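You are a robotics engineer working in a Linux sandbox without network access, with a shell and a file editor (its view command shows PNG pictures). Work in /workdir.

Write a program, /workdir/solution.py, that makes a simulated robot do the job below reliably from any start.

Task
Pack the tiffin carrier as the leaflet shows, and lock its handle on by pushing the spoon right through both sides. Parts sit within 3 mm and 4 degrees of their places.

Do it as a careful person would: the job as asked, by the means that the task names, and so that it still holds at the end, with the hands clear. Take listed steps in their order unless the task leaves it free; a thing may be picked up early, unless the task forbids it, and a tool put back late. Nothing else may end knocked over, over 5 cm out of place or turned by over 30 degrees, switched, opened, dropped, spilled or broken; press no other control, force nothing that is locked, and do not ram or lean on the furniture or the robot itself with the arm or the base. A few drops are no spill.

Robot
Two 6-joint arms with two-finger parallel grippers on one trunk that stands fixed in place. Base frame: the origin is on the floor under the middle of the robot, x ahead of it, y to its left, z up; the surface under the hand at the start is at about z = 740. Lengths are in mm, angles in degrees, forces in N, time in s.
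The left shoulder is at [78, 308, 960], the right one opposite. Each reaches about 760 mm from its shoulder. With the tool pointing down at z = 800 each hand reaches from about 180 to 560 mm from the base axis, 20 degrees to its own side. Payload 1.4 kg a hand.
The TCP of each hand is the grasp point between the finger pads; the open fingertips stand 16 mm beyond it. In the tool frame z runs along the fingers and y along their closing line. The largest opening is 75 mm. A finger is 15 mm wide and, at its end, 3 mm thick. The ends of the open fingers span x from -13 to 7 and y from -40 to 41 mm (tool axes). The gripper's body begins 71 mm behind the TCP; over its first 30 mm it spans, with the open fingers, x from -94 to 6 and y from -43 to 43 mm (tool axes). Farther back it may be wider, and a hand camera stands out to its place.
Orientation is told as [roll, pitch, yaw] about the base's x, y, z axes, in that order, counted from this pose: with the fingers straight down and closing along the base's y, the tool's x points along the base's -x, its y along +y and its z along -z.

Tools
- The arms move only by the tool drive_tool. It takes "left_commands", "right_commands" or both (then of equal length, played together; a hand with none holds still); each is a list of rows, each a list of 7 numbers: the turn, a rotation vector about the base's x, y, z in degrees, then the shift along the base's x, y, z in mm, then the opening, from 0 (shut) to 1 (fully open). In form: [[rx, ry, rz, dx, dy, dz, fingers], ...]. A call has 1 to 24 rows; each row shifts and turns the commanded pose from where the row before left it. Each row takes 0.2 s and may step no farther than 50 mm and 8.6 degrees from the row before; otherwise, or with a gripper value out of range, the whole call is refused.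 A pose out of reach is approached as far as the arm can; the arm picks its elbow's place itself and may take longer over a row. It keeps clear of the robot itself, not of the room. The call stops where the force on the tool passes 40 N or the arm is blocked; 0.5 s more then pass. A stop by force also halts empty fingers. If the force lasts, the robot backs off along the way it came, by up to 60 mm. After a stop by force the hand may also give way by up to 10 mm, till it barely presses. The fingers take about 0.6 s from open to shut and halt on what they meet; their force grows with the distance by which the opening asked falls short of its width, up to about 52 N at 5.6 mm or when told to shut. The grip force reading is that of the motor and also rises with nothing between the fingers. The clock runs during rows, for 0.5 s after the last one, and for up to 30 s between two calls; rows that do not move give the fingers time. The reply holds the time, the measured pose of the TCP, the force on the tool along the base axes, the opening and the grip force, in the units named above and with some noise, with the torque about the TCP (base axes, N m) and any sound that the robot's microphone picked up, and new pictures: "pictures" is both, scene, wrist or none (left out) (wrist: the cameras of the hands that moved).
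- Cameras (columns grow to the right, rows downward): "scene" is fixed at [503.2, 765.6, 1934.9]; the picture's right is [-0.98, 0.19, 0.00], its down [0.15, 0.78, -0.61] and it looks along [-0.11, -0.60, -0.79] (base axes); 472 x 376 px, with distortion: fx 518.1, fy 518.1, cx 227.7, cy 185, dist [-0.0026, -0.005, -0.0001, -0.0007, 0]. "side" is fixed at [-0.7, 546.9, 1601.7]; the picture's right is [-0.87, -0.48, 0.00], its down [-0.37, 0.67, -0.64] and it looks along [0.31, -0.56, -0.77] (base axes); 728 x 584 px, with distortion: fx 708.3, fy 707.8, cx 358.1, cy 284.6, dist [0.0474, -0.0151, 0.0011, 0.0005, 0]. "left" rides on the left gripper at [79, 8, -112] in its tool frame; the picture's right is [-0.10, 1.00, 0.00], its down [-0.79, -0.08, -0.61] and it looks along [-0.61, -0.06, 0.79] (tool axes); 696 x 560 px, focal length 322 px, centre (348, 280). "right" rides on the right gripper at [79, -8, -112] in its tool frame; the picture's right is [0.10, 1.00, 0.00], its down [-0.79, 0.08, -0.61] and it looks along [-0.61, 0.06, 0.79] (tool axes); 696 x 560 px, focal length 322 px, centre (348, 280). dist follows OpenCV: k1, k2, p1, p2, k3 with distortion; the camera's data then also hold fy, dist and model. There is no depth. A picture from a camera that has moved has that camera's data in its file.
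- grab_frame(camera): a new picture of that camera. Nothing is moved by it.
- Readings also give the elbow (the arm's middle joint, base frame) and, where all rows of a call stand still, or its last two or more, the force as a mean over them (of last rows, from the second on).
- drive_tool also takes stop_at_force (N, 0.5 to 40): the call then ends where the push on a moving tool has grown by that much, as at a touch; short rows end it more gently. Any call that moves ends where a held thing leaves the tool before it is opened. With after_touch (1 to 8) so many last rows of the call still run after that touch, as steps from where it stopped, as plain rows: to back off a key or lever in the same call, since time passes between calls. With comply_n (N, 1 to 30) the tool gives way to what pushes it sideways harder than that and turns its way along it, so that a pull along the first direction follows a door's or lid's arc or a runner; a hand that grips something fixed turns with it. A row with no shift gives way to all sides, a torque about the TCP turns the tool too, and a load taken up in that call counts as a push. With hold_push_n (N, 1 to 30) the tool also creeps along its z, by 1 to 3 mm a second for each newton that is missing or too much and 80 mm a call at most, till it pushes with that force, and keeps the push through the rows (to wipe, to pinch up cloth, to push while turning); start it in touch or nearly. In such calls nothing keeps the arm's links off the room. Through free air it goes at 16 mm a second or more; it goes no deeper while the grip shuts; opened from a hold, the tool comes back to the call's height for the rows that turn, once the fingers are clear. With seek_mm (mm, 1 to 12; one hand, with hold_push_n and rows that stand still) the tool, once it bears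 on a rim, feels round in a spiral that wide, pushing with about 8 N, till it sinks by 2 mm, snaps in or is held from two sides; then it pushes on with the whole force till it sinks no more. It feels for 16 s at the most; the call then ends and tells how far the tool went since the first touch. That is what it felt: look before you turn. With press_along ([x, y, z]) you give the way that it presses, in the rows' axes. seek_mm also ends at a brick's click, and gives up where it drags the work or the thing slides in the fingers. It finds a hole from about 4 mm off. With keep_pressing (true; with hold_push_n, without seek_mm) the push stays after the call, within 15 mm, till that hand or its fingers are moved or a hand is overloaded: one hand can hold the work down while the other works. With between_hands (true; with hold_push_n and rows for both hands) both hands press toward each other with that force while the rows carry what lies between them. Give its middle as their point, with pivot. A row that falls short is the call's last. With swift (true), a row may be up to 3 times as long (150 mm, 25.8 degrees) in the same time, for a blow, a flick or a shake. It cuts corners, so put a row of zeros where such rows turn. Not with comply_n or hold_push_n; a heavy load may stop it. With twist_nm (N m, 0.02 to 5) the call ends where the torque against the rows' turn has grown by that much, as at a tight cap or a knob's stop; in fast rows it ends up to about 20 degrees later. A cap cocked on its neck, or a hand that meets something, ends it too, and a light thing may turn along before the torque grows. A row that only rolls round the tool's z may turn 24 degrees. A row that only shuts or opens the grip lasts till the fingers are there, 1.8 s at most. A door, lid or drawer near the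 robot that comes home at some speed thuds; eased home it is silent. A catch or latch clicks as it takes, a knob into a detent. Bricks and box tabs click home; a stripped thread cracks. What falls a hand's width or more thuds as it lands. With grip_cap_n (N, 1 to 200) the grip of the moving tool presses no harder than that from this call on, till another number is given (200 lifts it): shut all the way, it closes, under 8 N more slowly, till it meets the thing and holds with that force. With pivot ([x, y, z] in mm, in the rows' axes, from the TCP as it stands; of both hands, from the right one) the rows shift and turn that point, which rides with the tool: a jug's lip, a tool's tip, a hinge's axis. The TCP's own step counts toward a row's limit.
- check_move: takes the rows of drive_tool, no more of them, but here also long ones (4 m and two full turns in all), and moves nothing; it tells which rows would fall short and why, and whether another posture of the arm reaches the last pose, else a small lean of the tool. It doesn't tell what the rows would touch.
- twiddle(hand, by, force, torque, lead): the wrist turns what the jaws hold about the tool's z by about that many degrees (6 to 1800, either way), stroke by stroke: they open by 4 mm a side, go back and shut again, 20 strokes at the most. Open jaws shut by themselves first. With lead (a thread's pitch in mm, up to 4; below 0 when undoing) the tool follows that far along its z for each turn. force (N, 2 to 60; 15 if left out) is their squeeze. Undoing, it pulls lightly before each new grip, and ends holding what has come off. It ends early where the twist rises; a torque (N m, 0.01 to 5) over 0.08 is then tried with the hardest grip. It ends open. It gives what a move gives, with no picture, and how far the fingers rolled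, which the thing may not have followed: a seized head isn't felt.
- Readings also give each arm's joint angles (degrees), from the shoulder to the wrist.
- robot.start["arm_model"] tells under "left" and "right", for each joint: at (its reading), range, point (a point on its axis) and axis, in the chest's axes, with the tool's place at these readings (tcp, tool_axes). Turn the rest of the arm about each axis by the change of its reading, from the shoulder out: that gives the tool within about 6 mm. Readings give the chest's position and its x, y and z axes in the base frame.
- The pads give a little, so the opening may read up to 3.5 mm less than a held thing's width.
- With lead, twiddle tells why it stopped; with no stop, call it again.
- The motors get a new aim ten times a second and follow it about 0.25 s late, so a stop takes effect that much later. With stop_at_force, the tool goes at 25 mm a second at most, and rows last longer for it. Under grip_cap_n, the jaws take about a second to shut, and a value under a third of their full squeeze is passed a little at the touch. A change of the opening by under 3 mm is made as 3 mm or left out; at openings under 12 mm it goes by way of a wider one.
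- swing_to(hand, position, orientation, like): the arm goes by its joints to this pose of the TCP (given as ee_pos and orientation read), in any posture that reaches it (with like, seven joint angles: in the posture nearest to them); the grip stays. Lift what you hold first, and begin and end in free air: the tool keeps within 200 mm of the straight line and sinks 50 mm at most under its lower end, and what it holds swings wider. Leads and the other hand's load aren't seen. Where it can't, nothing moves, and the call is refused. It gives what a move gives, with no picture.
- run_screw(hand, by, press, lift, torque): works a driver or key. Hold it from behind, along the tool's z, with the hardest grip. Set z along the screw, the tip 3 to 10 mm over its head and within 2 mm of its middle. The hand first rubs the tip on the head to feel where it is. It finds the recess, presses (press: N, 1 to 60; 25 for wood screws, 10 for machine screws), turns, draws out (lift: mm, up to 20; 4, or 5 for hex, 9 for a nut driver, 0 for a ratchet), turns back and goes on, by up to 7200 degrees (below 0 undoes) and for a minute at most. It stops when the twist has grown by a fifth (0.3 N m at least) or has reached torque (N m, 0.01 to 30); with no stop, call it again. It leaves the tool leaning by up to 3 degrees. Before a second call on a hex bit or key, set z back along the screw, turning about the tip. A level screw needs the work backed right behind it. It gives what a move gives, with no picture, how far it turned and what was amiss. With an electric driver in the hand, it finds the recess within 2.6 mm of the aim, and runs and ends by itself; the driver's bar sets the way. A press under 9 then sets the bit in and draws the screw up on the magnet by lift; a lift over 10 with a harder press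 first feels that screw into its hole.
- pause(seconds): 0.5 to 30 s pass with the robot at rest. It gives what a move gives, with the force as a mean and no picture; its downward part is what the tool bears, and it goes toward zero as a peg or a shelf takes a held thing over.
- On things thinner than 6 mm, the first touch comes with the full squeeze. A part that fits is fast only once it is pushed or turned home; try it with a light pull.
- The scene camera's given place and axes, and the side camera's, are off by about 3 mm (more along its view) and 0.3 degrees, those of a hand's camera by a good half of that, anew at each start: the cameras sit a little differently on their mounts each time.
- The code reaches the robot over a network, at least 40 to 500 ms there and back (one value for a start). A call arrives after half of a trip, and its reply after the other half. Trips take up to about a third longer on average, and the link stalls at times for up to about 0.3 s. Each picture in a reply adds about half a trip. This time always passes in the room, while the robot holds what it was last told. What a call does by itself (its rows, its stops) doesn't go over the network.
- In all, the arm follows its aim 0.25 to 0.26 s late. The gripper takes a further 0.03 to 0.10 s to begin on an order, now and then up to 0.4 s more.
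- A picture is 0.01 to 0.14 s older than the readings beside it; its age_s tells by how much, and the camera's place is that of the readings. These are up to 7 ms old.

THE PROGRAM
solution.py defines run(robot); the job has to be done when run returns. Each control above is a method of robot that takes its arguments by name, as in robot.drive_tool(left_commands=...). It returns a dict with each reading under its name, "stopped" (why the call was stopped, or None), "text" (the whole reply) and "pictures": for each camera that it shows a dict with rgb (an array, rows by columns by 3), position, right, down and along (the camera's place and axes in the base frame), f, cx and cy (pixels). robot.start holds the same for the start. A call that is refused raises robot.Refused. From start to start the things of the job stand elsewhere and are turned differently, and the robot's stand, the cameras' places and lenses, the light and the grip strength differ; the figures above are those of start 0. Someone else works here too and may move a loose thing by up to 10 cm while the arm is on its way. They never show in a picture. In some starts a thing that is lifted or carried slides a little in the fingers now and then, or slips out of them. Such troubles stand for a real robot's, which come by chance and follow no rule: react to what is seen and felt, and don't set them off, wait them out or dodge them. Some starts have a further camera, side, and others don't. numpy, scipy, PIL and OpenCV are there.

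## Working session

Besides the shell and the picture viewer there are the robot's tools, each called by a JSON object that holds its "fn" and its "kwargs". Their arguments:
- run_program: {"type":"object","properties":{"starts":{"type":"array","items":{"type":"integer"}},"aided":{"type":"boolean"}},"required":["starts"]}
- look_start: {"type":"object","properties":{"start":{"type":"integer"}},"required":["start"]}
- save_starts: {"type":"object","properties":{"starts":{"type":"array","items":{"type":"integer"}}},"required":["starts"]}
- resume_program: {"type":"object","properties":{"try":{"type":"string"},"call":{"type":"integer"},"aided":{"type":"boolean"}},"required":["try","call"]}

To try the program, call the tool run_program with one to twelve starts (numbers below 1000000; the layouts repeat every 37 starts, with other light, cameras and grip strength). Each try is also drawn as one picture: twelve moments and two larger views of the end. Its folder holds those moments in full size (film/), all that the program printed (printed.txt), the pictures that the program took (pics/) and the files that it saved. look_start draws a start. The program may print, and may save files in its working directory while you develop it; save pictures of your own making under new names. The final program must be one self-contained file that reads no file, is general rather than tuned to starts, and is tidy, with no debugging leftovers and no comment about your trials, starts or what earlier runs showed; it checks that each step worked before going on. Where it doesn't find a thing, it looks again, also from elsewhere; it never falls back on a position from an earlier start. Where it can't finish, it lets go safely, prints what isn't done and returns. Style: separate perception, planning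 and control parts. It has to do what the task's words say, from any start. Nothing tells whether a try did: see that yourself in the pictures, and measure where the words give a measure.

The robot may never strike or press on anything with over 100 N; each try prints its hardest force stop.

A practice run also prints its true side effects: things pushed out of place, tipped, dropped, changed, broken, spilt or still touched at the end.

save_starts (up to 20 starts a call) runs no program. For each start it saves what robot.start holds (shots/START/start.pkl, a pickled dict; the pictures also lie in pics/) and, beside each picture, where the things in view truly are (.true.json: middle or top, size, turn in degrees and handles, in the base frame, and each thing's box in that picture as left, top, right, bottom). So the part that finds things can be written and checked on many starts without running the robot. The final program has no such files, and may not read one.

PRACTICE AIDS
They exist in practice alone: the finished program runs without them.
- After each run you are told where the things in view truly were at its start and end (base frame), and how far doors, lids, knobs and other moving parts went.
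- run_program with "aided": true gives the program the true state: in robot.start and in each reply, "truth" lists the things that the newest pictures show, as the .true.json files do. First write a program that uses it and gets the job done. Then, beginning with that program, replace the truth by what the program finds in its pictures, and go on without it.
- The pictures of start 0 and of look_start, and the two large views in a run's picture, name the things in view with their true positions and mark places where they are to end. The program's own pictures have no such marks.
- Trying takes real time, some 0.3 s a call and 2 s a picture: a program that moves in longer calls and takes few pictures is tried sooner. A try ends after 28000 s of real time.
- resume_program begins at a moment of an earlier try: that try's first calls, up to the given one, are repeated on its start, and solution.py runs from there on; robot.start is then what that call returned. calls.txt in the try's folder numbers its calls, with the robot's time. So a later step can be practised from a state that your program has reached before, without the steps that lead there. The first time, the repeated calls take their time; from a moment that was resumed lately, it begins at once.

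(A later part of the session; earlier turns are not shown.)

```bash
cd /workdir && cat src/70_job.py; cat src/60_hand.py
```

```text
# =============================================================================
# Control: the job
# =============================================================================

LOOKOUTS = {
    "right": [((250, -290, 984), 0, 3), ((403, -290, 984), -5, 12), ((332, -127, 984), 55, 15)],
    "left": [((256, 120, 984), -5, 5), ((404, 150, 984), 0, 15), ((342, 66, 984), -60, 15)]}
ATTEMPTS = 10
PACKINGS = {"handle": SlippingOn, "spoon": Threading}
OTHER = {"left": "right", "right": "left"}


class Job:
    def __init__(self, robot):
        self.scene = Scene(robot.start)
        self.things, self.frame = self.scene.things, self.scene.things["frame"]
        self.hands = {side: Hand(robot, self.scene, side) for side in self.scene.arms}
        self.targets = packing_targets(self.things)
        self.to_do = list(self.targets)

    def hand(self, side):
        """That hand, with the other one parked out of its way."""
        other = self.hands[OTHER[side]]
        if math.dist(other.arm.place[:3, 3], PARKED[other.side][0]) > 60:
            other.visit(*PARKED[other.side])
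        return self.hands[side]

    def survey(self):
        scene, pictures = self.scene, []
        self.hands["left"].slide(grasp(*PARKED["left"]), 35)
        for side, lookouts in LOOKOUTS.items():
            hand = self.hands[side]
            for lookout in lookouts:
                hand.follow(between(hand.arm.place, grasp(*lookout), 30, 6))
                pictures.append(hand.picture())
                scene.take_bearings(pictures[-1])
            hand.follow(between(hand.arm.place, grasp(*PARKED[side]), 30, 6))
        scene.measure_table(pictures)
        for thing in self.things.values():
            if not thing.found:
                scene.search(pictures, thing)

    def find(self, things):
        """Looks for missing things from both hands' lookouts, and then close to where they were."""
        pictures, last = [], things[0].place[:3, 3]
        for side in sorted(LOOKOUTS, key=lambda side: math.dist(PARKED[side][0], last)):
            for lookout in LOOKOUTS[side]:
                if any(thing.missing for thing in things):
                    with contextlib.suppress(Trouble):
                        self.hand(side).visit(*lookout)
                        pictures.append(self.hands[side].picture())
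                        self.scene.take_bearings(pictures[-1])
            for thing in things:
                if thing.missing and pictures:
                    self.scene.search(pictures, thing, anyhow=True)
        for thing in things:
            if thing.missing and thing.found and not self.frame.missing:
                with contextlib.suppress(Trouble):
                    close_up = self.go_near(thing).picture()
                    self.scene.observe(close_up)
                    self.scene.search([*pictures, close_up], thing, anyhow=True)

    def go_near(self, thing):
        """Gives the nearer hand a close view: of a packed cup from above, else from a new side."""
        hand = min(self.hands.values(), key=lambda hand: apart(hand.arm.place, thing.place))
        if thing.parent is self.frame and HOLDS[thing.name] is CUP_HOLD:
            line, angle = UP, 0
        else:
            line, angle = (thing.place - hand.arm.camera.place)[:3, 3], 35
        hand.turn_to(thing, thing.shape.outline, line, angle)
        return hand

    def inspect(self, thing):
        hand = self.go_near(thing)
        thing.doubt(spread(1, 1, 1, 0.5))
        hand.look(thing)

    def sits(self, thing, tolerance):
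        """Whether a thing has been packed, and is seen to lie level and at its place."""
        if thing.parent is not self.frame:
            return False
        self.inspect(thing)
        target, large = self.targets[thing.name], thing.shape.radius > 50
        error = inverse(target.place()) @ thing.place
        if abs(error[2, 3]) > 3 or tilt_of(error) > (1.6 if large else 3.5):
            return False
        self.scene.settled(thing, target.offset[2])
        if large:
            return apart_sideways(self.frame.place, thing.place) < min(tolerance + 0.6, 2.6)
        return apart_sideways(target.place(), thing.place) < tolerance

    def check_grip(self, thing):
        """Draws a held thing back out of the frame, or notes that it has left the fingers."""
        hand, target = self.hands[thing.holder], self.targets.get(thing.name)
        entered = target and target.entered_by(thing)
        if HOLDS[thing.name].fits(hand.arm.opening):
            if entered:
                hand.slide(shifted(hand.arm.place, target.way_out(thing)), 3)
            return
        hand.arm.load = 0
        if entered:
            thing.attach(self.frame)
            thing.local[2, 3] = target.offset[2]
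            thing.doubt(spread(3, 3, 3, 2))
        else:
            self.scene.dropped(thing)

    def free_hands(self, keep=None):
        """Checks what the hands hold, and sets it down unless it is the thing to keep."""
        for thing in self.things.values():
            if isinstance(thing.parent, Arm):
                self.check_grip(thing)
                if thing.holder and thing is not keep:
                    self.put(thing, plan_aside(self.scene, thing))

    def take_stock(self, thing):
        """Makes sure where the thing and the frame are, and finds whatever has gone missing."""
        self.free_hands(keep=thing)
        missing = [other for other in map(self.things.get, HOLDS) if other.missing]
        if missing:
            self.find(missing)
        for needed in (self.frame, thing):
            if needed.missing:
                raise Trouble(f"the {needed.name} is nowhere to be seen")

    def carry(self, thing, target):
        """Brings a thing to its target, or a stage nearer."""
        if not thing.holder:
            plan = plan_carry(self.scene, thing, target)
            pick(self.hand(plan.side), thing, plan)
        self.put(thing, plan_carry(self.scene, thing, target))

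    def put(self, thing, plan):
        kind = PACKINGS.get(thing.name, Nesting) if plan.target.frame else Placing
        kind(self.hand(plan.side), self.hands[OTHER[plan.side]], thing, plan).run()
        if not plan.target.frame and thing.shape is not SPOON and tilt_of(thing.place) < 5:
            self.scene.settled(thing)

    def arrange(self):
        """Stands the frame where the right hand can do the last steps, making room if need be."""
        move = None
        for _ in range(ATTEMPTS):
            with retrying():
                self.take_stock(move[0] if move else self.frame)
                if not (move and move[0].holder):
                    move = plan_stand(self.scene)
                if not move:
                    return
                self.carry(*move)

    def make_way(self, thing):
        """Clears the room round a thing; where that would not help, it has to be sought anew."""
        self.inspect(thing)
        if can_grip(self.scene, thing):
            return
        move = plan_clearing(self.scene, thing)
        if not move:
            thing.missing = not thing.parent
            raise Trouble(f"no hand can get at the {thing.name}")
        self.carry(*move)

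    def pack(self, thing):
        """Puts a thing in its place. If that fails twice with one grip, it is gripped anew."""
        retries = 0
        for tolerance in np.linspace(1.5, 2.6, ATTEMPTS):
            with retrying():
                self.take_stock(thing)
                if self.sits(thing, tolerance):
                    return
                retries = retries + 1 if thing.holder else 0
                if retries > 1:
                    self.free_hands()
                if not can_grip(self.scene, thing):
                    self.make_way(thing)
                self.carry(thing, self.targets[thing.name])
        if not self.sits(thing, 2.8):
            raise Trouble(f"the {thing.name} would not go into its place")

    def work(self):
        self.survey()
        for name in self.targets:
            if len(self.scene.stack()) < 3:
                self.arrange()
            self.pack(self.things[name])
            self.to_do.remove(name)

    def clear_away(self):
        """Sets down whatever is still held, and takes both hands out of the way."""
        for _ in range(3):
            with retrying():
                self.free_hands()
        for hand in self.hands.values():
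            with contextlib.suppress(Trouble):
                hand.visit(*PARKED[hand.side])


@contextlib.contextmanager
def retrying():
    try:
        yield
    except Trouble as trouble:
        print(f"Trying again: {trouble}.")


def run(robot):
    job = Job(robot)
    try:
        job.work()
        print("The carrier is packed and its handle is locked on.")
    except Trouble as trouble:
        print(f"Stopped: {trouble}. Not done: {', '.join(job.to_do)}.")
    job.clear_away()


# =============================================================================
# Control: one hand
# =============================================================================

PARKED = {"left": ((270, 330, 985), 0, 5), "right": ((260, -300, 985), 0, 5)}


class Hand:
    """Brings one soft arm to true poses, against the friction in its joints."""

    COMPLIANCE = np.array([0.72, 0.72, 0.72, 5.7, 5.7, 5.7])
    FRICTION = np.array([0.28, 0.4, 0.35, 0.55, 0.5, 0.4])
    USUAL_BIAS = np.array([0, 0.1, 0.15, -0.1, 0, 0])
    BIAS_RANGE = np.array([0.8, 1.0, 1.5, 2.0, 1.2, 0.8])
    FULL_OPENING = 75.0

    def __init__(self, robot, scene, side):
        self.robot, self.scene, self.side, self.arm = robot, scene, side, scene.arms[side]
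        self.opening = robot.start[side + "_gripper_width"]
        self.bias = self.USUAL_BIAS

    def sag(self, joints):
        """How far the joints would rest from their commands if they had no friction."""
        arm, torques = self.arm, self.arm.chain.weight_torques
        by_load = torques(joints, arm.load, arm.load_at) - torques(joints)
        return self.bias + self.COMPLIANCE * by_load

    def friction(self, joints):
        torques = self.arm.chain.weight_torques(joints, self.arm.load, self.arm.load_at)
        return self.FRICTION + 0.05 * abs(torques)

    def shakes(self, count):
        """Offsets for so many joint commands, which swing just beyond the friction and fade out."""
        sizes = np.r_[np.minimum(0.9 + 0.1 * np.arange(count - 1), 1.8)[::-1], 0]
        return np.outer(sizes * np.resize([1, -1], count)[::-1],
                        self.friction(self.arm.joints) * [1, 1, -1, 1, 1, 1])

    def drive(self, commands):
        """Plays a list of joint commands."""
        rows, last = [], self.arm.chain.forward(self.arm.command)[0]
        for before, command in zip([self.arm.command, *commands], commands):
            count = 2 + int(abs(command - before).max() / 8)
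            for joints in np.linspace(before, command, count)[1:]:
                for tool in between(last, self.arm.chain.forward(joints)[0], 48, 8.4):
                    rows.append([*turn_of(tool @ inverse(last)), *(tool - last)[:3, 3],
                                 min(self.opening / self.FULL_OPENING, 1)])
                    last = tool
        self.arm.command = commands[-1]
        for part in np.array_split(rows, math.ceil(len(rows) / 24)):
            try:
                reply = self.robot.drive_tool(**{self.side + "_commands": part.tolist()})
            except self.robot.Refused:
                raise self.halted("was refused a move") from None
            self.arm.read(reply)
            if "left the tool" in reply["text"]:
                self.arm.load = 0
                raise self.halted("lost its hold")
            if reply["stopped"] or "out of reach" in reply["text"]:
                raise self.halted("stopped short")

    def halted(self, reason):
        """A halt leaves both arms' commands in doubt, so they are set to where the arms stand."""
        self.bias = self.USUAL_BIAS
        for side, arm in self.scene.arms.items():
            arm.command = arm.joints
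            with contextlib.suppress(self.robot.Refused):
                arm.read(self.robot.swing_to(hand=side, like=np.insert(arm.joints, 2, 0).tolist(),
                                             **told_pose(arm.chain.forward(arm.joints)[0])))
        return Trouble(f"the {self.side} hand {reason}")

    def trace(self, tools):
        """Moves through true poses, each joint's command leading by what its friction takes."""
        path = self.arm.readings_at(np.array(tools))
        ways = np.tanh(np.diff(path, axis=0, prepend=[self.arm.joints]) / 0.03)
        commands = [joints - self.sag(joints) + way * self.friction(joints)
                    for joints, way in zip(path, ways)]
        self.drive(commands + commands[-1:])

    def follow(self, tools):
        """Moves through true poses, and a little way back if something holds the hand up."""
        way = [self.arm.place, *tools]
        self.trace(tools)
        if self.miss(tools[-1]) > 20:
            misses = [self.miss(tool) for tool in way]
            way_back = way[np.argmin(misses)::-1]
            self.trace([tool for tool in way_back if self.miss(tool) < min(misses) + 60])
            raise self.halted("met something on its way")

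    def slide(self, goal, step=12.0):
        self.follow(between(self.arm.place, goal, step, 3.0))

    def travel(self, goal, opening=None):
        """Moves along a clear route; an opening that is given is set where there is room for it."""
        space = Workspace(self.scene, self.side)
        if opening not in (None, self.opening):
            if not space.frees_fingers(self.arm.place, self.arm.opening, opening):
                roomy = space.frees_fingers(goal, self.arm.opening, opening)
                self.travel(goal if roomy else grasp(*PARKED[self.side]))
            self.set_fingers(opening)
        balls = [load_balls(thing, inverse(thing.place) @ self.arm.place)
                 for thing in self.scene.things.values() if thing.holder == self.side]
        balls.append(hand_balls(round(self.arm.opening)))
        self.bias = 0.7 * self.bias + 0.3 * self.USUAL_BIAS
        self.follow(Route(space, self.arm.place, goal, np.vstack(balls)).poses())

    def visit(self, tip, heading, tilt):
        """Travels to a place above the table; a thing in the hand stays level."""
        goal = grasp(tip, heading, tilt)
        if self.arm.load:
            across = self.arm.place[:3, 1]
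            goal[:3, :3] = (yawed(heading + np.arctan2(*across[:2]) / DEG) @ self.arm.place)[:3, :3]
        self.travel(goal, None if self.arm.load else self.FULL_OPENING)

    def rattle(self, goal):
        """Makes a short, slow move with rattling commands, which free the joints."""
        start, joints = self.arm.readings_at(np.array([self.arm.place, goal]))
        steps = min(int(self.miss(goal)) + 1, 15)
        path = np.r_[np.linspace(start, joints, steps + 1)[1:], [joints] * min(12, 24 - steps)]
        self.drive(path - self.sag(joints) + self.shakes(len(path)))
        return self.arm.joints + self.scene.belief.mean[self.arm.play] * self.arm.pull - joints

    def miss(self, goal):
        return apart(goal, self.arm.place)

    def ease(self, goal, tolerance, miss=None):
        """Brings the tool exactly to its goal, in free air; miss() may tell how far off it is."""
        misses = []
        for gain in (0.6, 0.4, 0.3, 0.25, 0.2, 0.2, 0.15, 0.15):
            unusual = self.bias - self.USUAL_BIAS + gain * np.clip(self.rattle(goal), -1, 1)
            self.bias = self.USUAL_BIAS + np.clip(unusual, -self.BIAS_RANGE, self.BIAS_RANGE)
            misses.append(miss() if miss else self.miss(goal))
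            if misses[-1] < tolerance * 1.15 ** (len(misses) - 1):
                return
            if len(misses) > 3 and min(misses) > tolerance + 3.5:
                raise self.halted("is held back by something")

    def mend(self, goal):
        """Eases the tool to its goal if the last move has left it well off."""
        if self.miss(goal) > 3.5:
            self.ease(goal, 2)

    def set_fingers(self, opening):
        self.opening = opening
        self.drive([self.arm.command] * 2)

    def picture(self):
        data = self.robot.grab_frame(camera=self.side)["pictures"][self.side]
        return self.scene.picture(self.side, data)

    def look(self, *wanted):
        """Takes a picture; unless hidden, these things have to show where they are expected."""
        picture = self.picture()
        merits = self.scene.observe(picture)
        for thing in wanted:
            if isinstance(thing.parent, Thing) and (merits[thing.name] or 1) < 0.55:
                merits.update(self.scene.follow(picture, thing))
            seen = [merits.get(part.name) for part in self.scene.stack(thing)]
            if max(filter(None, seen), default=1) < LIKELY:
                if not thing.holder:
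                    thing.lose()
                raise Trouble(f"the {thing.name} is not where it was")
        return merits

    def turn_to(self, thing, outline, direction, angle, space=None):
        """Goes where the camera sees this outline of a thing, at that angle from a line."""
        space = space or Workspace(self.scene, self.side)
        view = plan_view(self.scene, space, thing, outline, direction, angle)
        self.travel(view, self.FULL_OPENING)
```

```bash
cd /workdir && ls dev; grep -n "err" dev/hooks.py | head; ls runs/044_start213/pics | tail -30
```

```text
base0.py
big.py
build.py
cal0.pkl
cal0.py
cal1.py
col0.py
common.py
crop.py
cup_test.py
cupbias.py
cupbias2.py
cupdepth.py
cups.py
det0.pkl
det0.py
det1.py
det2.py
ed.py
fin.py
final_run34.py
final_run43.py
fric.py
fs.py
ft.py
fz.py
hd.py
hooks.py
inh.py
lay.py
leaf.py
leaf2.py
lg
lib.py
lq
map0.py
map1.py
mass.py
met0.py
met1.py
met2.py
met3.py
met4.py
met5.py
met6.py
met7.py
mock.py
mount.py
mount2.py
mount3.py
moves.py
ortho.py
ov
plan0.py
plan1.py
rat.py
rep.py
rp.py
rs.py
rv.py
show.py
sl.py
slides2.py
slips.py
slips2.py
sp.py
sr.py
sr2.py
src_run32
src_run34
src_run43
ss.py
st.py
sv.py
sv2.py
sv3.py
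sv4.py
svc.py
svd.py
t.py
tab.py
tables.pkl
tb.py
tc.py
tc2.py
th.py
tile.py
tr.py
trunk.py
truth.py
view.py
x1.py
x2.py
x3.py
x4.py
x5.py
x6.py
34:        log(name,self.side[0],goal[:3,3].round(),'err',T[:3,3]-goal[:3,3],turn_of(T@inverse(goal)),'F',_R.last[self.side+'_contact_force'],*([f'cpu {time.process_time()-t0:.1f}'] if time.process_time()-t0>1 else []))
488_right.json
488_right.png
490_right.json
490_right.png
492_right.json
492_right.png
494_right.json
494_right.png
496_right.json
496_right.png
499_right.json
499_right.png
501_right.json
501_right.png
503_right.json
503_right.png
505_right.json
505_right.png
507_right.json
507_right.png
509_right.json
509_right.png
511_right.json
511_right.png
513_right.json
513_right.png
515_right.json
515_right.png
517_right.json
517_right.png
```

```bash
cd /workdir && cat src/20_shapes.py | head -330
```

```text
# =============================================================================
# The shapes of the parts and of the gripper
# =============================================================================

TABLE_TOP = 740.0


def ring(radius, z, ridge=0.0, count=48):
    """Outline samples: rows of a point, its tangent, and the width of a bright ridge or 0."""
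    angles = np.linspace(0, 2 * np.pi, count, endpoint=False)
    cos, sin, ones = np.cos(angles), np.sin(angles), np.ones(count)
    return np.c_[radius * cos, radius * sin, z * ones, -sin, cos, 0 * ones, ridge * ones]


def lines(corners, spacing=5.0, closed=False):
    """Outline samples along the straight lines through these corners."""
    corners = np.array(list(corners) + list(corners[:1]) * closed, float)
    samples = []
    for start, end in zip(corners[:-1], corners[1:]):
        count = max(2, round(np.linalg.norm(end - start) / spacing))
        samples += [np.r_[start + (end - start) * (k + 0.5) / count, unit(end - start), 0]
                    for k in range(count)]
    return np.array(samples)


def moved(samples, place):
    return np.c_[apply(place, samples[:, :3]), samples[:, 3:6] @ place[:3, :3].T, samples[:, 6]]


def mirrored(samples, axis):
    signs = np.ones(7)
    signs[[axis, axis + 3]] = -1
    return np.vstack([samples, samples * signs])


def both_ends(xs, ys, zs):
    return [Box(xs, ys, zs), Box(-np.array(xs), ys, zs)]


def disc(inner, outer, z):
    return np.vstack([ring(radius, z, count=count)
                      for radius, count in zip(np.linspace(inner, outer, 3), (5, 9, 16))])


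class Shape:
    """A kind of thing in its own axes: z up from the middle of its foot, x along its length.

    Its patches are pairs of a colour and the points where that colour shows. Its symmetry
    is the least turn that leaves it the same, or 0 if it is round.
    """

    def __init__(self, outline, solids, patches, radius, symmetry=0, height=0.0):
        self.outline, self.solids = np.vstack(outline), solids
        self.patches = [(colour, points[:, :3]) for colour, points in patches]
        self.radius, self.symmetry = radius, symmetry
        self.lie = Lie(pose(UP * height), self.patches, symmetry)
        self.points = np.vstack([self.outline[::3, :3], self.outline[::3, :3] * (1, 1, 0)])


# A way to rest on the table: the pose, the patches that then show, and the range of turns.
Lie = collections.namedtuple("Lie", "place patches turns")

TIN_WALL, TIN_PITCH, TIN_FLOOR = 51.6, 39.0, 7.0
FRAME_FLOOR, HANDLE_SEAT, SPOON_SEAT, FRAME_HEIGHT = 8.0, 179.5, 187.0, 212.0
REST_HEIGHT = 16.0


def tin(food=None):
    rim, wall = ring(TIN_WALL, 43.1, 2.4, 72), Tube(51, 52.4, 4, 43)
    if not food:
        return Shape([rim, ring(52.7, 43), ring(50.5, 42.9), ring(51, 5.2)],
                     [wall, Tube(0, 50, 0, 4.5)],
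                     [("steel", disc(6, 45, 44.5)), ("no steel", ring(61, 44.5, count=24))], 53)
    return Shape([rim, ring(52.2, 16.4, count=32), ring(52.2, 29, count=32)],
                 [wall, Tube(0, 50, 0, 24)],
                 [(food, disc(6, 45, 44.5)), ("no " + food, ring(61, 44.5, count=24))], 53)


def cup(food):
    return Shape([ring(20.15, 25.3, 2, 32), ring(21.2, 25.3, count=32), ring(20.6, 0.6, count=32)],
                 [Tube(19.4, 20.8, 0, 25), Tube(0, 20, 0, 20)],
                 [(food, disc(3, 15, 26.5)), ("no " + food, ring(27, 26.5, count=24))], 21)


LID = Shape([ring(52.9, 6.3, count=72), ring(10, 25, count=20), ring(11, 10.4, count=20)],
            [Tube(0, 52.5, 0, 6), Tube(0, 25, 0, 9), Tube(0, 10.4, 0, 25.2)],
            [("black", disc(1, 6, 26)), ("steel", disc(28, 46, 10)),
             ("no steel", ring(62, 7, count=24))], 53)
UPRIGHT = np.vstack([
    mirrored(lines([(58, 12, 12), (58, 12, 170)], 14), 1),
    mirrored(lines([(55, 12, 12), (55, 12, 205)], 14), 1),
    lines([(58, -12, 170), (58, -12, 206), (57.6, -8, 212),
           (57.6, 8, 212), (58, 12, 206), (58, 12, 170)], 5),
    lines([(55.4, -8, 212), (55.4, 8, 212)]), lines([(58, -10, 206), (58, 10, 206)]),
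    lines([(58, -7.5, 191), (58, -7.5, 198), (58, 7.5, 198), (58, 7.5, 191)], 4, True)])
FRAME = Shape(
    [ring(56.8, 12), ring(50.3, 7.5), mirrored(UPRIGHT, 0)],
    [Tube(0, 57, 0, 7), Tube(51, 57, 0, 12)] + both_ends((55, 58), (-12, 12), (0, 211)),
    [("steel", disc(6, 48, 12.5)), ("no steel", ring(66, 12.5, count=24))], 57, 180)
HANDLE_END = np.vstack([
    lines([(62, -16, 0), (62, -16, 35), (62, 16, 35), (62, 16, 0)], 5, True),
    lines([(62, -7.5, 11.5), (62, -7.5, 18.5), (62, 7.5, 18.5), (62, 7.5, 11.5)], 3, True),
    lines([(62, -16, 32.4), (62, 16, 32.4)], 8),
    mirrored(lines([(62, 16, 0), (51.5, 16, 0), (51.5, 16, 32.5)]), 1),
    lines([(45, -6.9, 35), (45, -6.9, 66.3), (45, 6.9, 66.3), (45, 6.9, 35)], 5, True)])
HANDLE = Shape(
    [mirrored(lines([(-62, 16, 35), (62, 16, 35)], 7), 1), mirrored(HANDLE_END, 0),
     mirrored(lines([(-38, 6.6, 68.7), (38, 6.6, 68.7)], 7), 1),
     mirrored(lines([(-38, 6.6, 55), (38, 6.6, 55)], 7), 1)],
    [Box((-62, 62), (-16, 16), (32.5, 35)), Box((-42, 42), (-6.6, 6.6), (55, 68.7))]
    + both_ends((51.5, 62), (-16, 16), (0, 35)) + both_ends((42, 45), (-6.9, 6.9), (33, 66.3)),
    [("black", lines([(-38, 0, 69), (38, 0, 69)])),
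     ("no black", mirrored(lines([(-38, 22, 69), (38, 22, 69)], 10), 1)),
     ("steel", mirrored(lines([(-58, 10, 35.5), (58, 10, 35.5)], 10), 1))], 30, 180)
SPOON = Shape(
    [mirrored(lines([(45, 5.9, 6), (-79, 5.9, 6)], 7), 1),
     mirrored(lines([(45, 5.9, 4), (-79, 5.9, 4)], 7), 1),
     lines([(-79, -5.9, 6), (-91, -2, 5.7), (-91, 2, 5.7), (-79, 5.9, 6)], 2),
     lines([(-91, 0, 4.6), (-91, 0, 5.4)], 0.16),
     lines(ring(1, 8, count=20)[:, :3] * (22.1, 15.6, 1) + (69, 0, 0), closed=True)],
    [Box((-91, 47), (-5.9, 5.9), (4, 6.3)), Box((53, 85), (-11, 11), (0, 7.5))],
    [("steel", lines([(-80, 0, 7), (45, 0, 7)], 10)),
     ("no steel", mirrored(lines([(-80, 13, 7), (30, 13, 7)], 15), 1)),
     ("steel", disc(3, 10, 8)[:, :3] + (69, 0, 0)),
     ("no steel", ring(28, 8, count=12)[:, :3] + (69, 0, 0))], 0, 360, REST_HEIGHT)
REST = Shape(
    [mirrored(lines([(-60, 17.7, 4.3), (60, 17.7, 4.3)], 8), 1),
     mirrored(lines([(45, -18, 20), (45, 18, 20), (55, 18, 20), (55, -18, 20)], 4, True), 0)],
    [Box((-60, 60), (-18, 18), (0, 4))] + both_ends((45, 55), (-18, 18), (0, 20)),
    [("wood", mirrored(lines([(-54, 14, 5), (54, 14, 5)], 9), 1)),
     ("wood", mirrored(mirrored(lines([(50, 9, 20.5), (50, 17, 20.5)], 2), 0), 1))], 0, 180)
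LEAFLET = Shape(
    [lines([(-210, 38, 265), (-210, -96, 4.5), (210, -96, 4.5), (210, 38, 265)], 12)],
    [Hull([(x, y, z) for x in (-210, 210) for y, z in ((-96, 0), (96, 0), (38, 265))])],
    [("steel", lines([(-200, -91, 16), (200, -91, 16)], 20)),
     ("no steel", lines([(-200, -108, 0), (200, -108, 0)], 20)),
     ("steel", mirrored(lines([(200, -91, 16), (200, -70, 58)], 10), 0)),
     ("no steel", mirrored(lines([(222, -96, 0), (222, -86, 20)]), 0))], 0, 360)

SHAPES = {"rice tin": tin("yellow"), "bean tin": tin("red"), "spinach tin": tin("green"),
          "lid": LID, "empty tin": tin(), "frame": FRAME, "pickle cup": cup("red"),
          "curd cup": cup("steel"), "handle": HANDLE, "rest": REST, "spoon": SPOON,
          "leaflet": LEAFLET}
FALLEN_LIES = {
    SPOON: [SPOON.lie._replace(place=pose(UP * height, (0, pitch, 0)))
            for height, pitch in ((-1.5, -1.4), (10, 8), (20, 16), (9, -8))],
    HANDLE: [Lie(pose(UP * 23.4, (103, 0, 0)),
                 [("black", lines([(-38, 7, 56), (38, 7, 56), (38, 7, 68), (-38, 7, 68)], 8)),
                  ("steel", mirrored(lines([(57, 16, 2), (57, 16, 34), (0, 16, 34)]), 0)),
                  ("table", lines([(-35, 0, 8), (35, 0, 8)], 8))], 360)]}

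# A finger's cross-sections in the tool's axes: z, least x, greatest x, thickness.
FINGER_SECTIONS = [(16, -5, 6, 2), (0, -20, 6, 5), (-20, -39, 6, 11), (-32, -50, 6, 17),
                   (-43, -65, 6, 23), (-45, -95, 6, 27), (-66, -95, 6, 27)]
HAND_SOLIDS = [Box((-97, 6), (-43, 43), (-90, -66)), Box((-94, -15), (-29, 29), (-106, -90)),
               Box((-73, -15), (-29, 29), (-175, -106))]
CAMERA_SOLIDS = [Box((-16, 75), (-12, 12), (-126, -114)), Box((72, 100), (-21, 21), (-135, -106))]
TRUNK_SOLIDS = [Box((-130, 173), (-435, 435), (790, 869)), Box((-110, -30), (-38, 38), (860, 1900))]
SHOULDER_SOLIDS = [Tube(0, 46, -60, 0), Tube(0, 64, 0, 90)]


@functools.lru_cache(maxsize=None)
def finger_solids(opening):
    return [Hull([(x, side * (opening / 2 + y), z) for z, least, greatest, thickness in pair
                  for x in (least, greatest) for y in (0, thickness)])
            for side in (-1, 1) for pair in zip(FINGER_SECTIONS[:-1], FINGER_SECTIONS[1:])]


@functools.lru_cache(maxsize=None)
def hand_balls(opening):
    """Rows of a middle and a radius that cover the gripper, with more to spare farther back."""
    sections, balls = np.array(FINGER_SECTIONS[::-1]).T, []
    for z in (16, 10, 3, -5, -14, -23, -32, -42, -52):
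        least, greatest, thickness = (np.interp(z, sections[0], row) for row in sections[1:])
        balls += [(x, side * (opening / 2 + y), z, 0) for side in (-1, 1) for y in (0, thickness)
                  for x in np.linspace(least, greatest, 2 + int((greatest - least) / 18))]
    balls += [(x, side * (opening / 2 + y), -53, 8)
              for side in (-1, 1) for y in (6, 20) for x in (-88, -76, -64)]
    balls += [(x, y, -78, 11) for x in np.linspace(-88, -3, 6) for y in np.linspace(-34, 34, 5)]
    balls += [(-44, 0, z, 28) for z in (-105, -125, -145)] + [(-84, 0, -98, 12)]
    balls += [(x, 0, -120, 10) for x in range(0, 75, 15)] + [(86, y, -120, 17) for y in (-8, 8)]
    balls = np.array(balls, float)
    balls[:, 3] += 1 + 0.03 * np.linalg.norm(balls[:, :3] - (0, 0, 16), axis=1)
    return balls
```

```bash
cd /workdir && cat dev/hooks.py; cat dev/common.py; cat dev/tile.py; ls runs/044_start213/pics | grep png | awk -F_ '$1>374' | tr '\n' ' '
```

```text
# ---- development only ----
import pickle, time, traceback, os
_LOG=open('log.txt','w',buffering=1)
np.set_printoptions(precision=1,suppress=True,linewidth=250,sign=' ',floatmode='fixed')
_print=print
def log(*a): _print(f'{_R.n:3d}',*a,file=_LOG)
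def six(E): return np.r_[E[:3,3],turn_of(E)]
class _Rec:
    def __init__(s,r):
        s.r=r; s.start=r.start; s.Refused=r.Refused; s.n=0; s.truth={}; s.raw={}; s.last=dict(r.start); s.calls=[('start',{},r.start)]; s.note(r.start); s.looks=[]
    def note(s,d):
        s.truth.update(truth_poses(d)); s.raw.update({NAMES.get(t['name'],t['name']):t for t in d.get('truth',[])}); s.last.update(d)
    def __getattr__(s,k):
        def f(**kw):
            d=getattr(s.r,k)(**kw); s.n+=1; s.note(d); s.calls.append((k,kw,{a:({c:{x:y for x,y in p.items() if x!='rgb'} for c,p in b.items()} if a=='pictures' else b) for a,b in d.items()}))
            t=d['text'].split('time:')[0].strip()
            if k!='grab_frame' and (t or d['stopped']): log('TEXT',t[:300],d['stopped'])
            for a in d:
                if 'sound' in a or 'hear' in a: log('SOUND',d[a])
            return d
        return f
_observe=Scene.observe
def _obs(self,pic,*a,**k):
    m=_observe(self,pic,*a,**k)
    log('look',pic.arm.side[0],*[f'{k[:4]}{"?"*self.things[k].missing} {v*100:.0f}' for k,v in m.items() if v is not None])
    _R.looks.append(dict(n=_R.n,side=pic.arm.side,cam=pic.camera.place,tool=pic.arm.place,opening=pic.arm.opening,merits=m,things={n:t.place for n,t in self.things.items() if t.found},raw=dict(_R.raw)))
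    return m
Scene.observe=_obs
def _wrap(name):
    f=getattr(Hand,name)
    def g(self,goal,*a,**k):
        t0=time.process_time(); f(self,goal,*a,**k); T=self.arm.place
        log(name,self.side[0],goal[:3,3].round(),'err',T[:3,3]-goal[:3,3],turn_of(T@inverse(goal)),'F',_R.last[self.side+'_contact_force'],*([f'cpu {time.process_time()-t0:.1f}'] if time.process_time()-t0>1 else []))
    setattr(Hand,name,g)
for _n in ('slide','travel','ease'): _wrap(_n)
_sf=Hand.set_fingers
def _f(self,o,**k): _sf(self,o,**k); log('fingers',self.side[0],o,'->',self.arm.opening,_R.last[self.side+'_grasp_force'])
Hand.set_fingers=_f
def tr(n): t=_R.raw.get(n); return t and (n,t['centre'],t['yaw'],t['tilt'],t['foot_top_z'])
_plan=plan_carry
def plan_carry(sc,t,tg):
    t0=time.process_time(); p=_plan(sc,t,tg); z=p.grip[:3,2]
    log('PLAN',t.name,p.side,f'{p.cost:.0f}','direct' if p.target is tg else f'via {np.round(p.target.offset[:2])}','yaw',p.yaw,'tilt',round(np.arccos(-z[2])/DEG),'way',np.array(p.way[0]),f'cpu {time.process_time()-t0:.1f}'); return p
def rel(sc,t):
    "estimated and true pose of a thing's middle in the frame's axes"
    a,f,fr=_R.raw.get(t.name),_R.raw.get('frame'),sc.things['frame'].place
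    c=apply(inverse(fr)@t.place,(0,0,a['size'][2]/2 if a else 0)); s=f'{t.name[:6]} est {c} tilt {tilt_of(t.place):.1f}'
    if not(a and f): return s
    y=yaw_of(fr)+(f['yaw']-yaw_of(fr)+90)%180-90
    return s+f" true {apply(yawed(-y),np.array(a['centre'])-f['centre']+[0,0,106])} tilt {a['tilt']} z {np.array(a['foot_top_z'])-740}"+(f" yaw {(yaw_of(t.place)-yaw_of(fr)+90)%180-90:.1f}/{(a['yaw']-f['yaw']+90)%180-90}" if t.shape.symmetry else '')+f" fr {f['centre'][:2]} {f['yaw']}"+(f" FRAME TILT {f['tilt']}" if f['tilt'] else '')
_look=Hand.look
def _lk(self,*w,**k):
    try: return _look(self,*w,**k)
    finally:
        for t in [t for t in self.scene.things.values() if isinstance(t.parent,Arm)] or w[:1]: log('   ',rel(self.scene,t))
Hand.look=_lk
_sits=Job.sits
def _si(self,t,tol):
    if t.parent is not self.frame: return False
    ok=_sits(self,t,tol); log('SITS',ok,(inverse(self.targets[t.name].place())@t.place)[:3,3],rel(self.scene,t)); return ok
Job.sits=_si
_rattle=Hand.rattle
def _ra(self,goal,*a,**k):
    e=_rattle(self,goal,*a,**k); log('rattle',(e*100).round().astype(int),self.arm.place[:3,3]-goal[:3,3]); return e
Hand.rattle=_ra
_ps=plan_stand
def plan_stand(sc):
    t0=time.process_time(); m=_ps(sc); f=sc.things['frame'].place
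    log('STAND',f[:2,3].round(),round(yaw_of(f)),stand_costs(sc,f[None]),m and (m[0].name,np.round(m[1].offset[:2]),round(m[1].yaws[0])),f'cpu {time.process_time()-t0:.1f}'); return m
def print(*a):
    log('PRINT',*a)
    if not a[0].startswith('Trying'): _print(a[0][:60])
_pack=Job.pack
def _pk(self,t):
    _pack(self,t); log('DONE',t.name,'t',_R.last['time'])
    for h in self.hands.values(): h.robot=None
    dump(self,f'state{_R.n}.pkl')
    for h in self.hands.values(): h.robot=_R
Job.pack=_pk
_poses=Route.poses
def _rt(self):
    try: return _poses(self)
    except Trouble: log('NOROUTE',self.space.arm.side,self.ends.ravel(),'room',self.room,'gaps',self.end_gaps); raise
Route.poses=_rt
_search=Scene.search
def _se(self,pics,t,*a,**k):
    e=_search(self,pics,t,*a,**k)
    if _R.n>14: log('search',t.name,len(pics),f'{e:.2f}',t.place[:3,3].round(),round(yaw_of(t.place)),tr(t.name) if _R.n>15 else '')
    return e
Scene.search=_se
_EV=[]; _DEPTH=[0]
def _tok(a):
    if isinstance(a,Thing): return ('@t',a.name)
    if isinstance(a,Arm): return ('@a',a.side)
    if isinstance(a,Picture): return ('@p',getattr(a,'n',0))
    if isinstance(a,list): return [_tok(x) for x in a]
    return a
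def _event(cls,name):
    f=getattr(cls,name)
    def g(self,*a,**k):
        if not _DEPTH[0] and _R.n:
            _EV.append((_R.n,_tok(self) if cls is not Scene else None,name,[self.command,self.load,self.load_at] if name=='read' else [a[0]] if name=='picture' else _tok(list(a)),k))
        _DEPTH[0]+=1
        try: r=f(self,*a,**k)
        finally: _DEPTH[0]-=1
        if name=='picture': r.n=_R.n
        return r
    setattr(cls,name,g)
for _c,_ns in ((Scene,'picture take_bearings calibrate observe search keep measure_table gripped settled dropped track follow fit'),(Arm,'read'),(Body,'attach doubt turn restart'),(Thing,'lose')):
    for _n in _ns.split(): _event(_c,_n)
_run=run
def run(robot):
    global _R
    _R=_Rec(robot); t0=time.time()
    try: _run(_R)
    except BaseException: log(traceback.format_exc()); _print(traceback.format_exc().strip().split('\n')[-1][:200])
    finally:
        log('END sim',_R.last['time'],'real',round(time.time()-t0),'cpu',round(time.process_time()))
        pickle.dump((_R.calls,_R.looks),open('rec.pkl','wb')); pickle.dump((_EV,globals().get('STATE')),open('ev.pkl','wb'))
NAMES={'tiffin frame':'frame','tiffin lid':'lid','tiffin handle':'handle','locking spoon':'spoon','spoon rest':'rest','tiffin leaflet':'leaflet'}
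def truth_poses(d):
    return {NAMES.get(t['name'],t['name']):pose([*t['centre'][:2],t['foot_top_z'][0]],(0,0,t['yaw'])) for t in d.get('truth',[]) if NAMES.get(t['name'],t['name']) in SHAPES}
def overlay(sc,pic,names=None,box=None,k=2,gain=False):
    "picture with the visible outline samples; box=(cx,cy,half) in raw pixels"
    im=pic.rgb[...,::-1]
    x0=y0=0
    if box is not None:
        cx,cy,h=[int(v) for v in box]; x0,y0=cx-h,cy-h
        im=cv2.getRectSubPix(np.ascontiguousarray(im),(2*h,2*h),(cx-.5,cy-.5))
    else: im=im[:420]
    if gain:
        lo,hi=np.percentile(im,[0.2,99.5]); im=(np.clip((im-lo)/(hi-lo+1),0,1)**0.8*255).astype(np.uint8)
    im=cv2.resize(im,None,fx=k,fy=k,interpolation=cv2.INTER_CUBIC)
    for n,t in sc.things.items():
        if not t.found or (names and n not in names): continue
        P=apply(t.place,t.shape.outline[:,:3]); P=P[sc.visible(pic,P,t)]
        for u in (pic.project(apply(inverse(pic.camera.place),P))-[x0,y0]+.5)*k-.5:
            cv2.circle(im,tuple(int(v) for v in u*16),int(16*(1.0 if k<3 else 1.5)),(255,0,255),-1,cv2.LINE_AA,4)
    return np.ascontiguousarray(im[::-1,::-1])
def zoom(sc,pic,name,at=(0,0,20),mm=75,size=560,names=None):
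    X=apply(sc.things[name].seen_from(pic.camera)[0],at); u=pic.project(X); h=max(8,int(mm*pic.focal/max(X[2],30)))
    return overlay(sc,pic,names,(*np.clip(u,0,[695,559]),h),size/(2*h),True)
def gauge(sc,truth,names=('rice tin','spinach tin','bean tin','empty tin','lid','frame','pickle cup','curd cup')):
    "planar pose that takes the estimate to the truth"
    names=[n for n in names if sc.things[n].found and n in truth]
    if not names: return np.eye(4)
    a=np.array([sc.things[n].place[:2,3]@[1,1j] for n in names]); b=np.array([truth[n][:2,3]@[1,1j] for n in names]); w=np.ones(len(a))
    for _ in range(8):
        ma,mb=np.average(a,weights=w),np.average(b,weights=w); r=np.exp(1j*np.angle((w*(b-mb)*np.conj(a-ma)).sum())); t=mb-r*ma; w=1/(1+abs(r*a+t-b)**2)
    return pose((t.real,t.imag,0),(0,0,np.angle(r)/DEG))
def errors(sc,truth,G):
    o={}
    for n,t in sc.things.items():
        if t.found and n in truth:
            E=inverse(truth[n])@G@t.place; sy=t.shape.symmetry
            o[n]=f'{np.linalg.norm(E[:3,3]):.1f}'+(f'/{(yaw_of(E)+sy/2)%sy-sy/2:.0f}' if sy else '')
        else: o[n]='--'
    return o
def dump(job,path):
    import pickle
    sc=job.scene
    pickle.dump(dict(b=sc.belief.saved(),table=sc.table,th={n:(t.found,t.holder or (t.parent and 'frame')) for n,t in sc.things.items()},
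      arms={s:{k:getattr(a,k) for k in ('load','load_at','joints','command','opening','mount','torques','pull','mismatch','reading','table_shade')} for s,a in sc.arms.items()},
      hands={s:dict(bias=h.bias,opening=h.opening) for s,h in job.hands.items()},
      start={k:({c:{x:y for x,y in p.items() if x!='rgb'} for c,p in v.items()} if k=='pictures' else v) for k,v in _R.start.items()}),open(path,'wb'))
def restore(sc,d):
    sc.belief.restore(d['b']); sc.table=d['table']
    for n,(f,p) in d['th'].items(): sc.things[n].found=f; sc.things[n].missing=not f; sc.things[n].parent=sc.arms.get(p) or sc.things.get(p)
    for s in sc.arms: vars(sc.arms[s]).update(d['arms'][s])
def resumed(robot):
    import pickle,base64,zlib
    d=pickle.loads(zlib.decompress(base64.b64decode(STATE))); robot.start=d['start']; robot.calls[0]=('start',{},d['start']); robot.last={**d['start'],**robot.last}; job=Job(robot)
    restore(job.scene,d)
    for s in job.hands: vars(job.hands[s]).update(d['hands'][s])
    return job
import sys,cv2,numpy as np
def tile(files,out,cols,w=None,labels=None):
    ims=[cv2.imread(f) if isinstance(f,str) else f for f in files]
    if w is None: w=ims[0].shape[1]
    h=int(ims[0].shape[0]*w/ims[0].shape[1])
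    o=[]
    for i,m in enumerate(ims):
        m=cv2.resize(m,(w,h),interpolation=cv2.INTER_AREA if w<m.shape[1] else cv2.INTER_CUBIC)
        if labels: cv2.putText(m,str(labels[i]),(4,16),0,0.5,(0,255,255),1)
        o.append(m)
    while len(o)%cols: o.append(np.zeros_like(o[0]))
    cv2.imwrite(out,np.vstack([np.hstack(o[i:i+cols]) for i in range(0,len(o),cols)]))
if __name__=='__main__':
    out,cols,w=sys.argv[1],int(sys.argv[2]),int(sys.argv[3])
    fs=sys.argv[4:]
    tile(fs,out,cols,w,['/'.join(f.replace('pics/','').split('/')[-2:])[:-4] for f in fs])
377_left.png 382_right.png 384_right.png 387_right.png 393_right.png 395_right.png 399_left.png 400_right.png 402_left.png 403_right.png 406_left.png 407_right.png 411_left.png 412_right.png 414_left.png 415_right.png 417_left.png 418_right.png 420_left.png 421_right.png 424_right.png 427_right.png 432_right.png 434_right.png 444_right.png 449_right.png 451_right.png 453_right.png 456_right.png 458_right.png 469_right.png 477_right.png 479_right.png 481_right.png 484_right.png 486_right.png 488_right.png 490_right.png 492_right.png 494_right.png 496_right.png 499_right.png 501_right.png 503_right.png 505_right.png 507_right.png 509_right.png 511_right.png 513_right.png 515_right.png 517_right.png 
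```

```bash
cd /workdir && sed -n 374,420p runs/044_start213/calls.txt | cut -c1-150; cat dev/ov; cat dev/lg; cat dev/lq
```

```text
374 853.9 s grab_frame
375 859.0 s drive_tool
376 860.5 s drive_tool
377 865.4 s drive_tool
378 865.8 s grab_frame
379 868.0 s drive_tool
380 868.4 s grab_frame
381 873.0 s drive_tool
382 877.5 s drive_tool
383 882.2 s drive_tool
384 887.0 s drive_tool
385 892.5 s drive_tool
386 897.7 s drive_tool
387 902.6 s drive_tool
388 907.7 s drive_tool
389 909.7 s drive_tool
390 910.1 s grab_frame
391 912.2 s drive_tool
392 913.7 s drive_tool
393 919.4 s drive_tool
394 919.8 s grab_frame
395 922.5 s drive_tool
396 922.9 s grab_frame
397 926.6 s drive_tool
398 927.0 s grab_frame
399 936.7 s drive_tool
400 942.0 s drive_tool
401 942.4 s grab_frame
402 944.5 s drive_tool
403 944.9 s grab_frame
404 949.7 s drive_tool
405 954.0 s drive_tool
406 959.4 s drive_tool
407 964.3 s drive_tool
408 969.2 s drive_tool
409 973.6 s drive_tool
410 978.1 s drive_tool
411 982.6 s drive_tool
412 984.5 s drive_tool
413 984.9 s grab_frame
414 991.1 s drive_tool
415 996.3 s drive_tool
416 997.8 s drive_tool
417 999.3 s drive_tool
418 1001.0 s drive_tool
419 1002.5 s drive_tool
420 1007.7 s drive_tool
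#!/bin/bash
for d in /workdir/runs/$(printf %03d $1)_start*; do echo -n "${d##*start}: "; grep -E "PRINT|SITS False|TEXT|NOROUTE" $d/log.txt | grep -v "carrier is packed" | sed -E 's/TEXT.*left the tool.*/SLIP/; s/PRINT (Trying again: )?(the )?//; s/SITS False \[[^]]*\] (....).*/!\1/; s/is not where it was./?/; /lost its hold/d' | cut -c1-60 | uniq | tr '\n' ';' | sed 's/  */ /g'; echo; done
#!/bin/bash
# lg RUN:start from to [grep]
r=$(printf %03d ${1%%:*}); awk -v a=${2:-0} -v b=${3:-9999} '$1+0>=a && $1+0<=b' /workdir/runs/${r}_start${1##*:}/log.txt | grep -E "${4:-.}" | sed -E 's/\.0\b//g; s/\[ +/[/g; s/ +/ /g; s/,//g' | cut -c1-${W:-170}
#!/bin/bash
# terse log: lq RUN:start from to [grep]
W=400 /workdir/dev/lg "$@" | grep -v ' ease ' | sed -E 's/ fr \[[-0-9 ]*\] -?[0-9]*//; s/(bean|rice|spin|leaf|rest)\?? [0-9]+( |$)//g; s/ (slide|travel) (.) \[[-0-9 ]*\] err (\[[^]]*\]) \[[^]]*\]/ \1 \2\3/; s/ F \[[-0-9. ]*\]//; s/rattle \[[-0-9 ]*\]/R/; s/ z \[[-0-9 ]*\]//; s/^ *[0-9]+ [a-z ]{3,7} est/ e/; s/ tilt / t/g; s/ cpu.*//; s/^ +//' | tr '\n' ' ' | sed -E 's/ ([0-9]+ (look|PRINT|PLAN|SITS|TEXT|DONE))/\n\1/g'; echo
```

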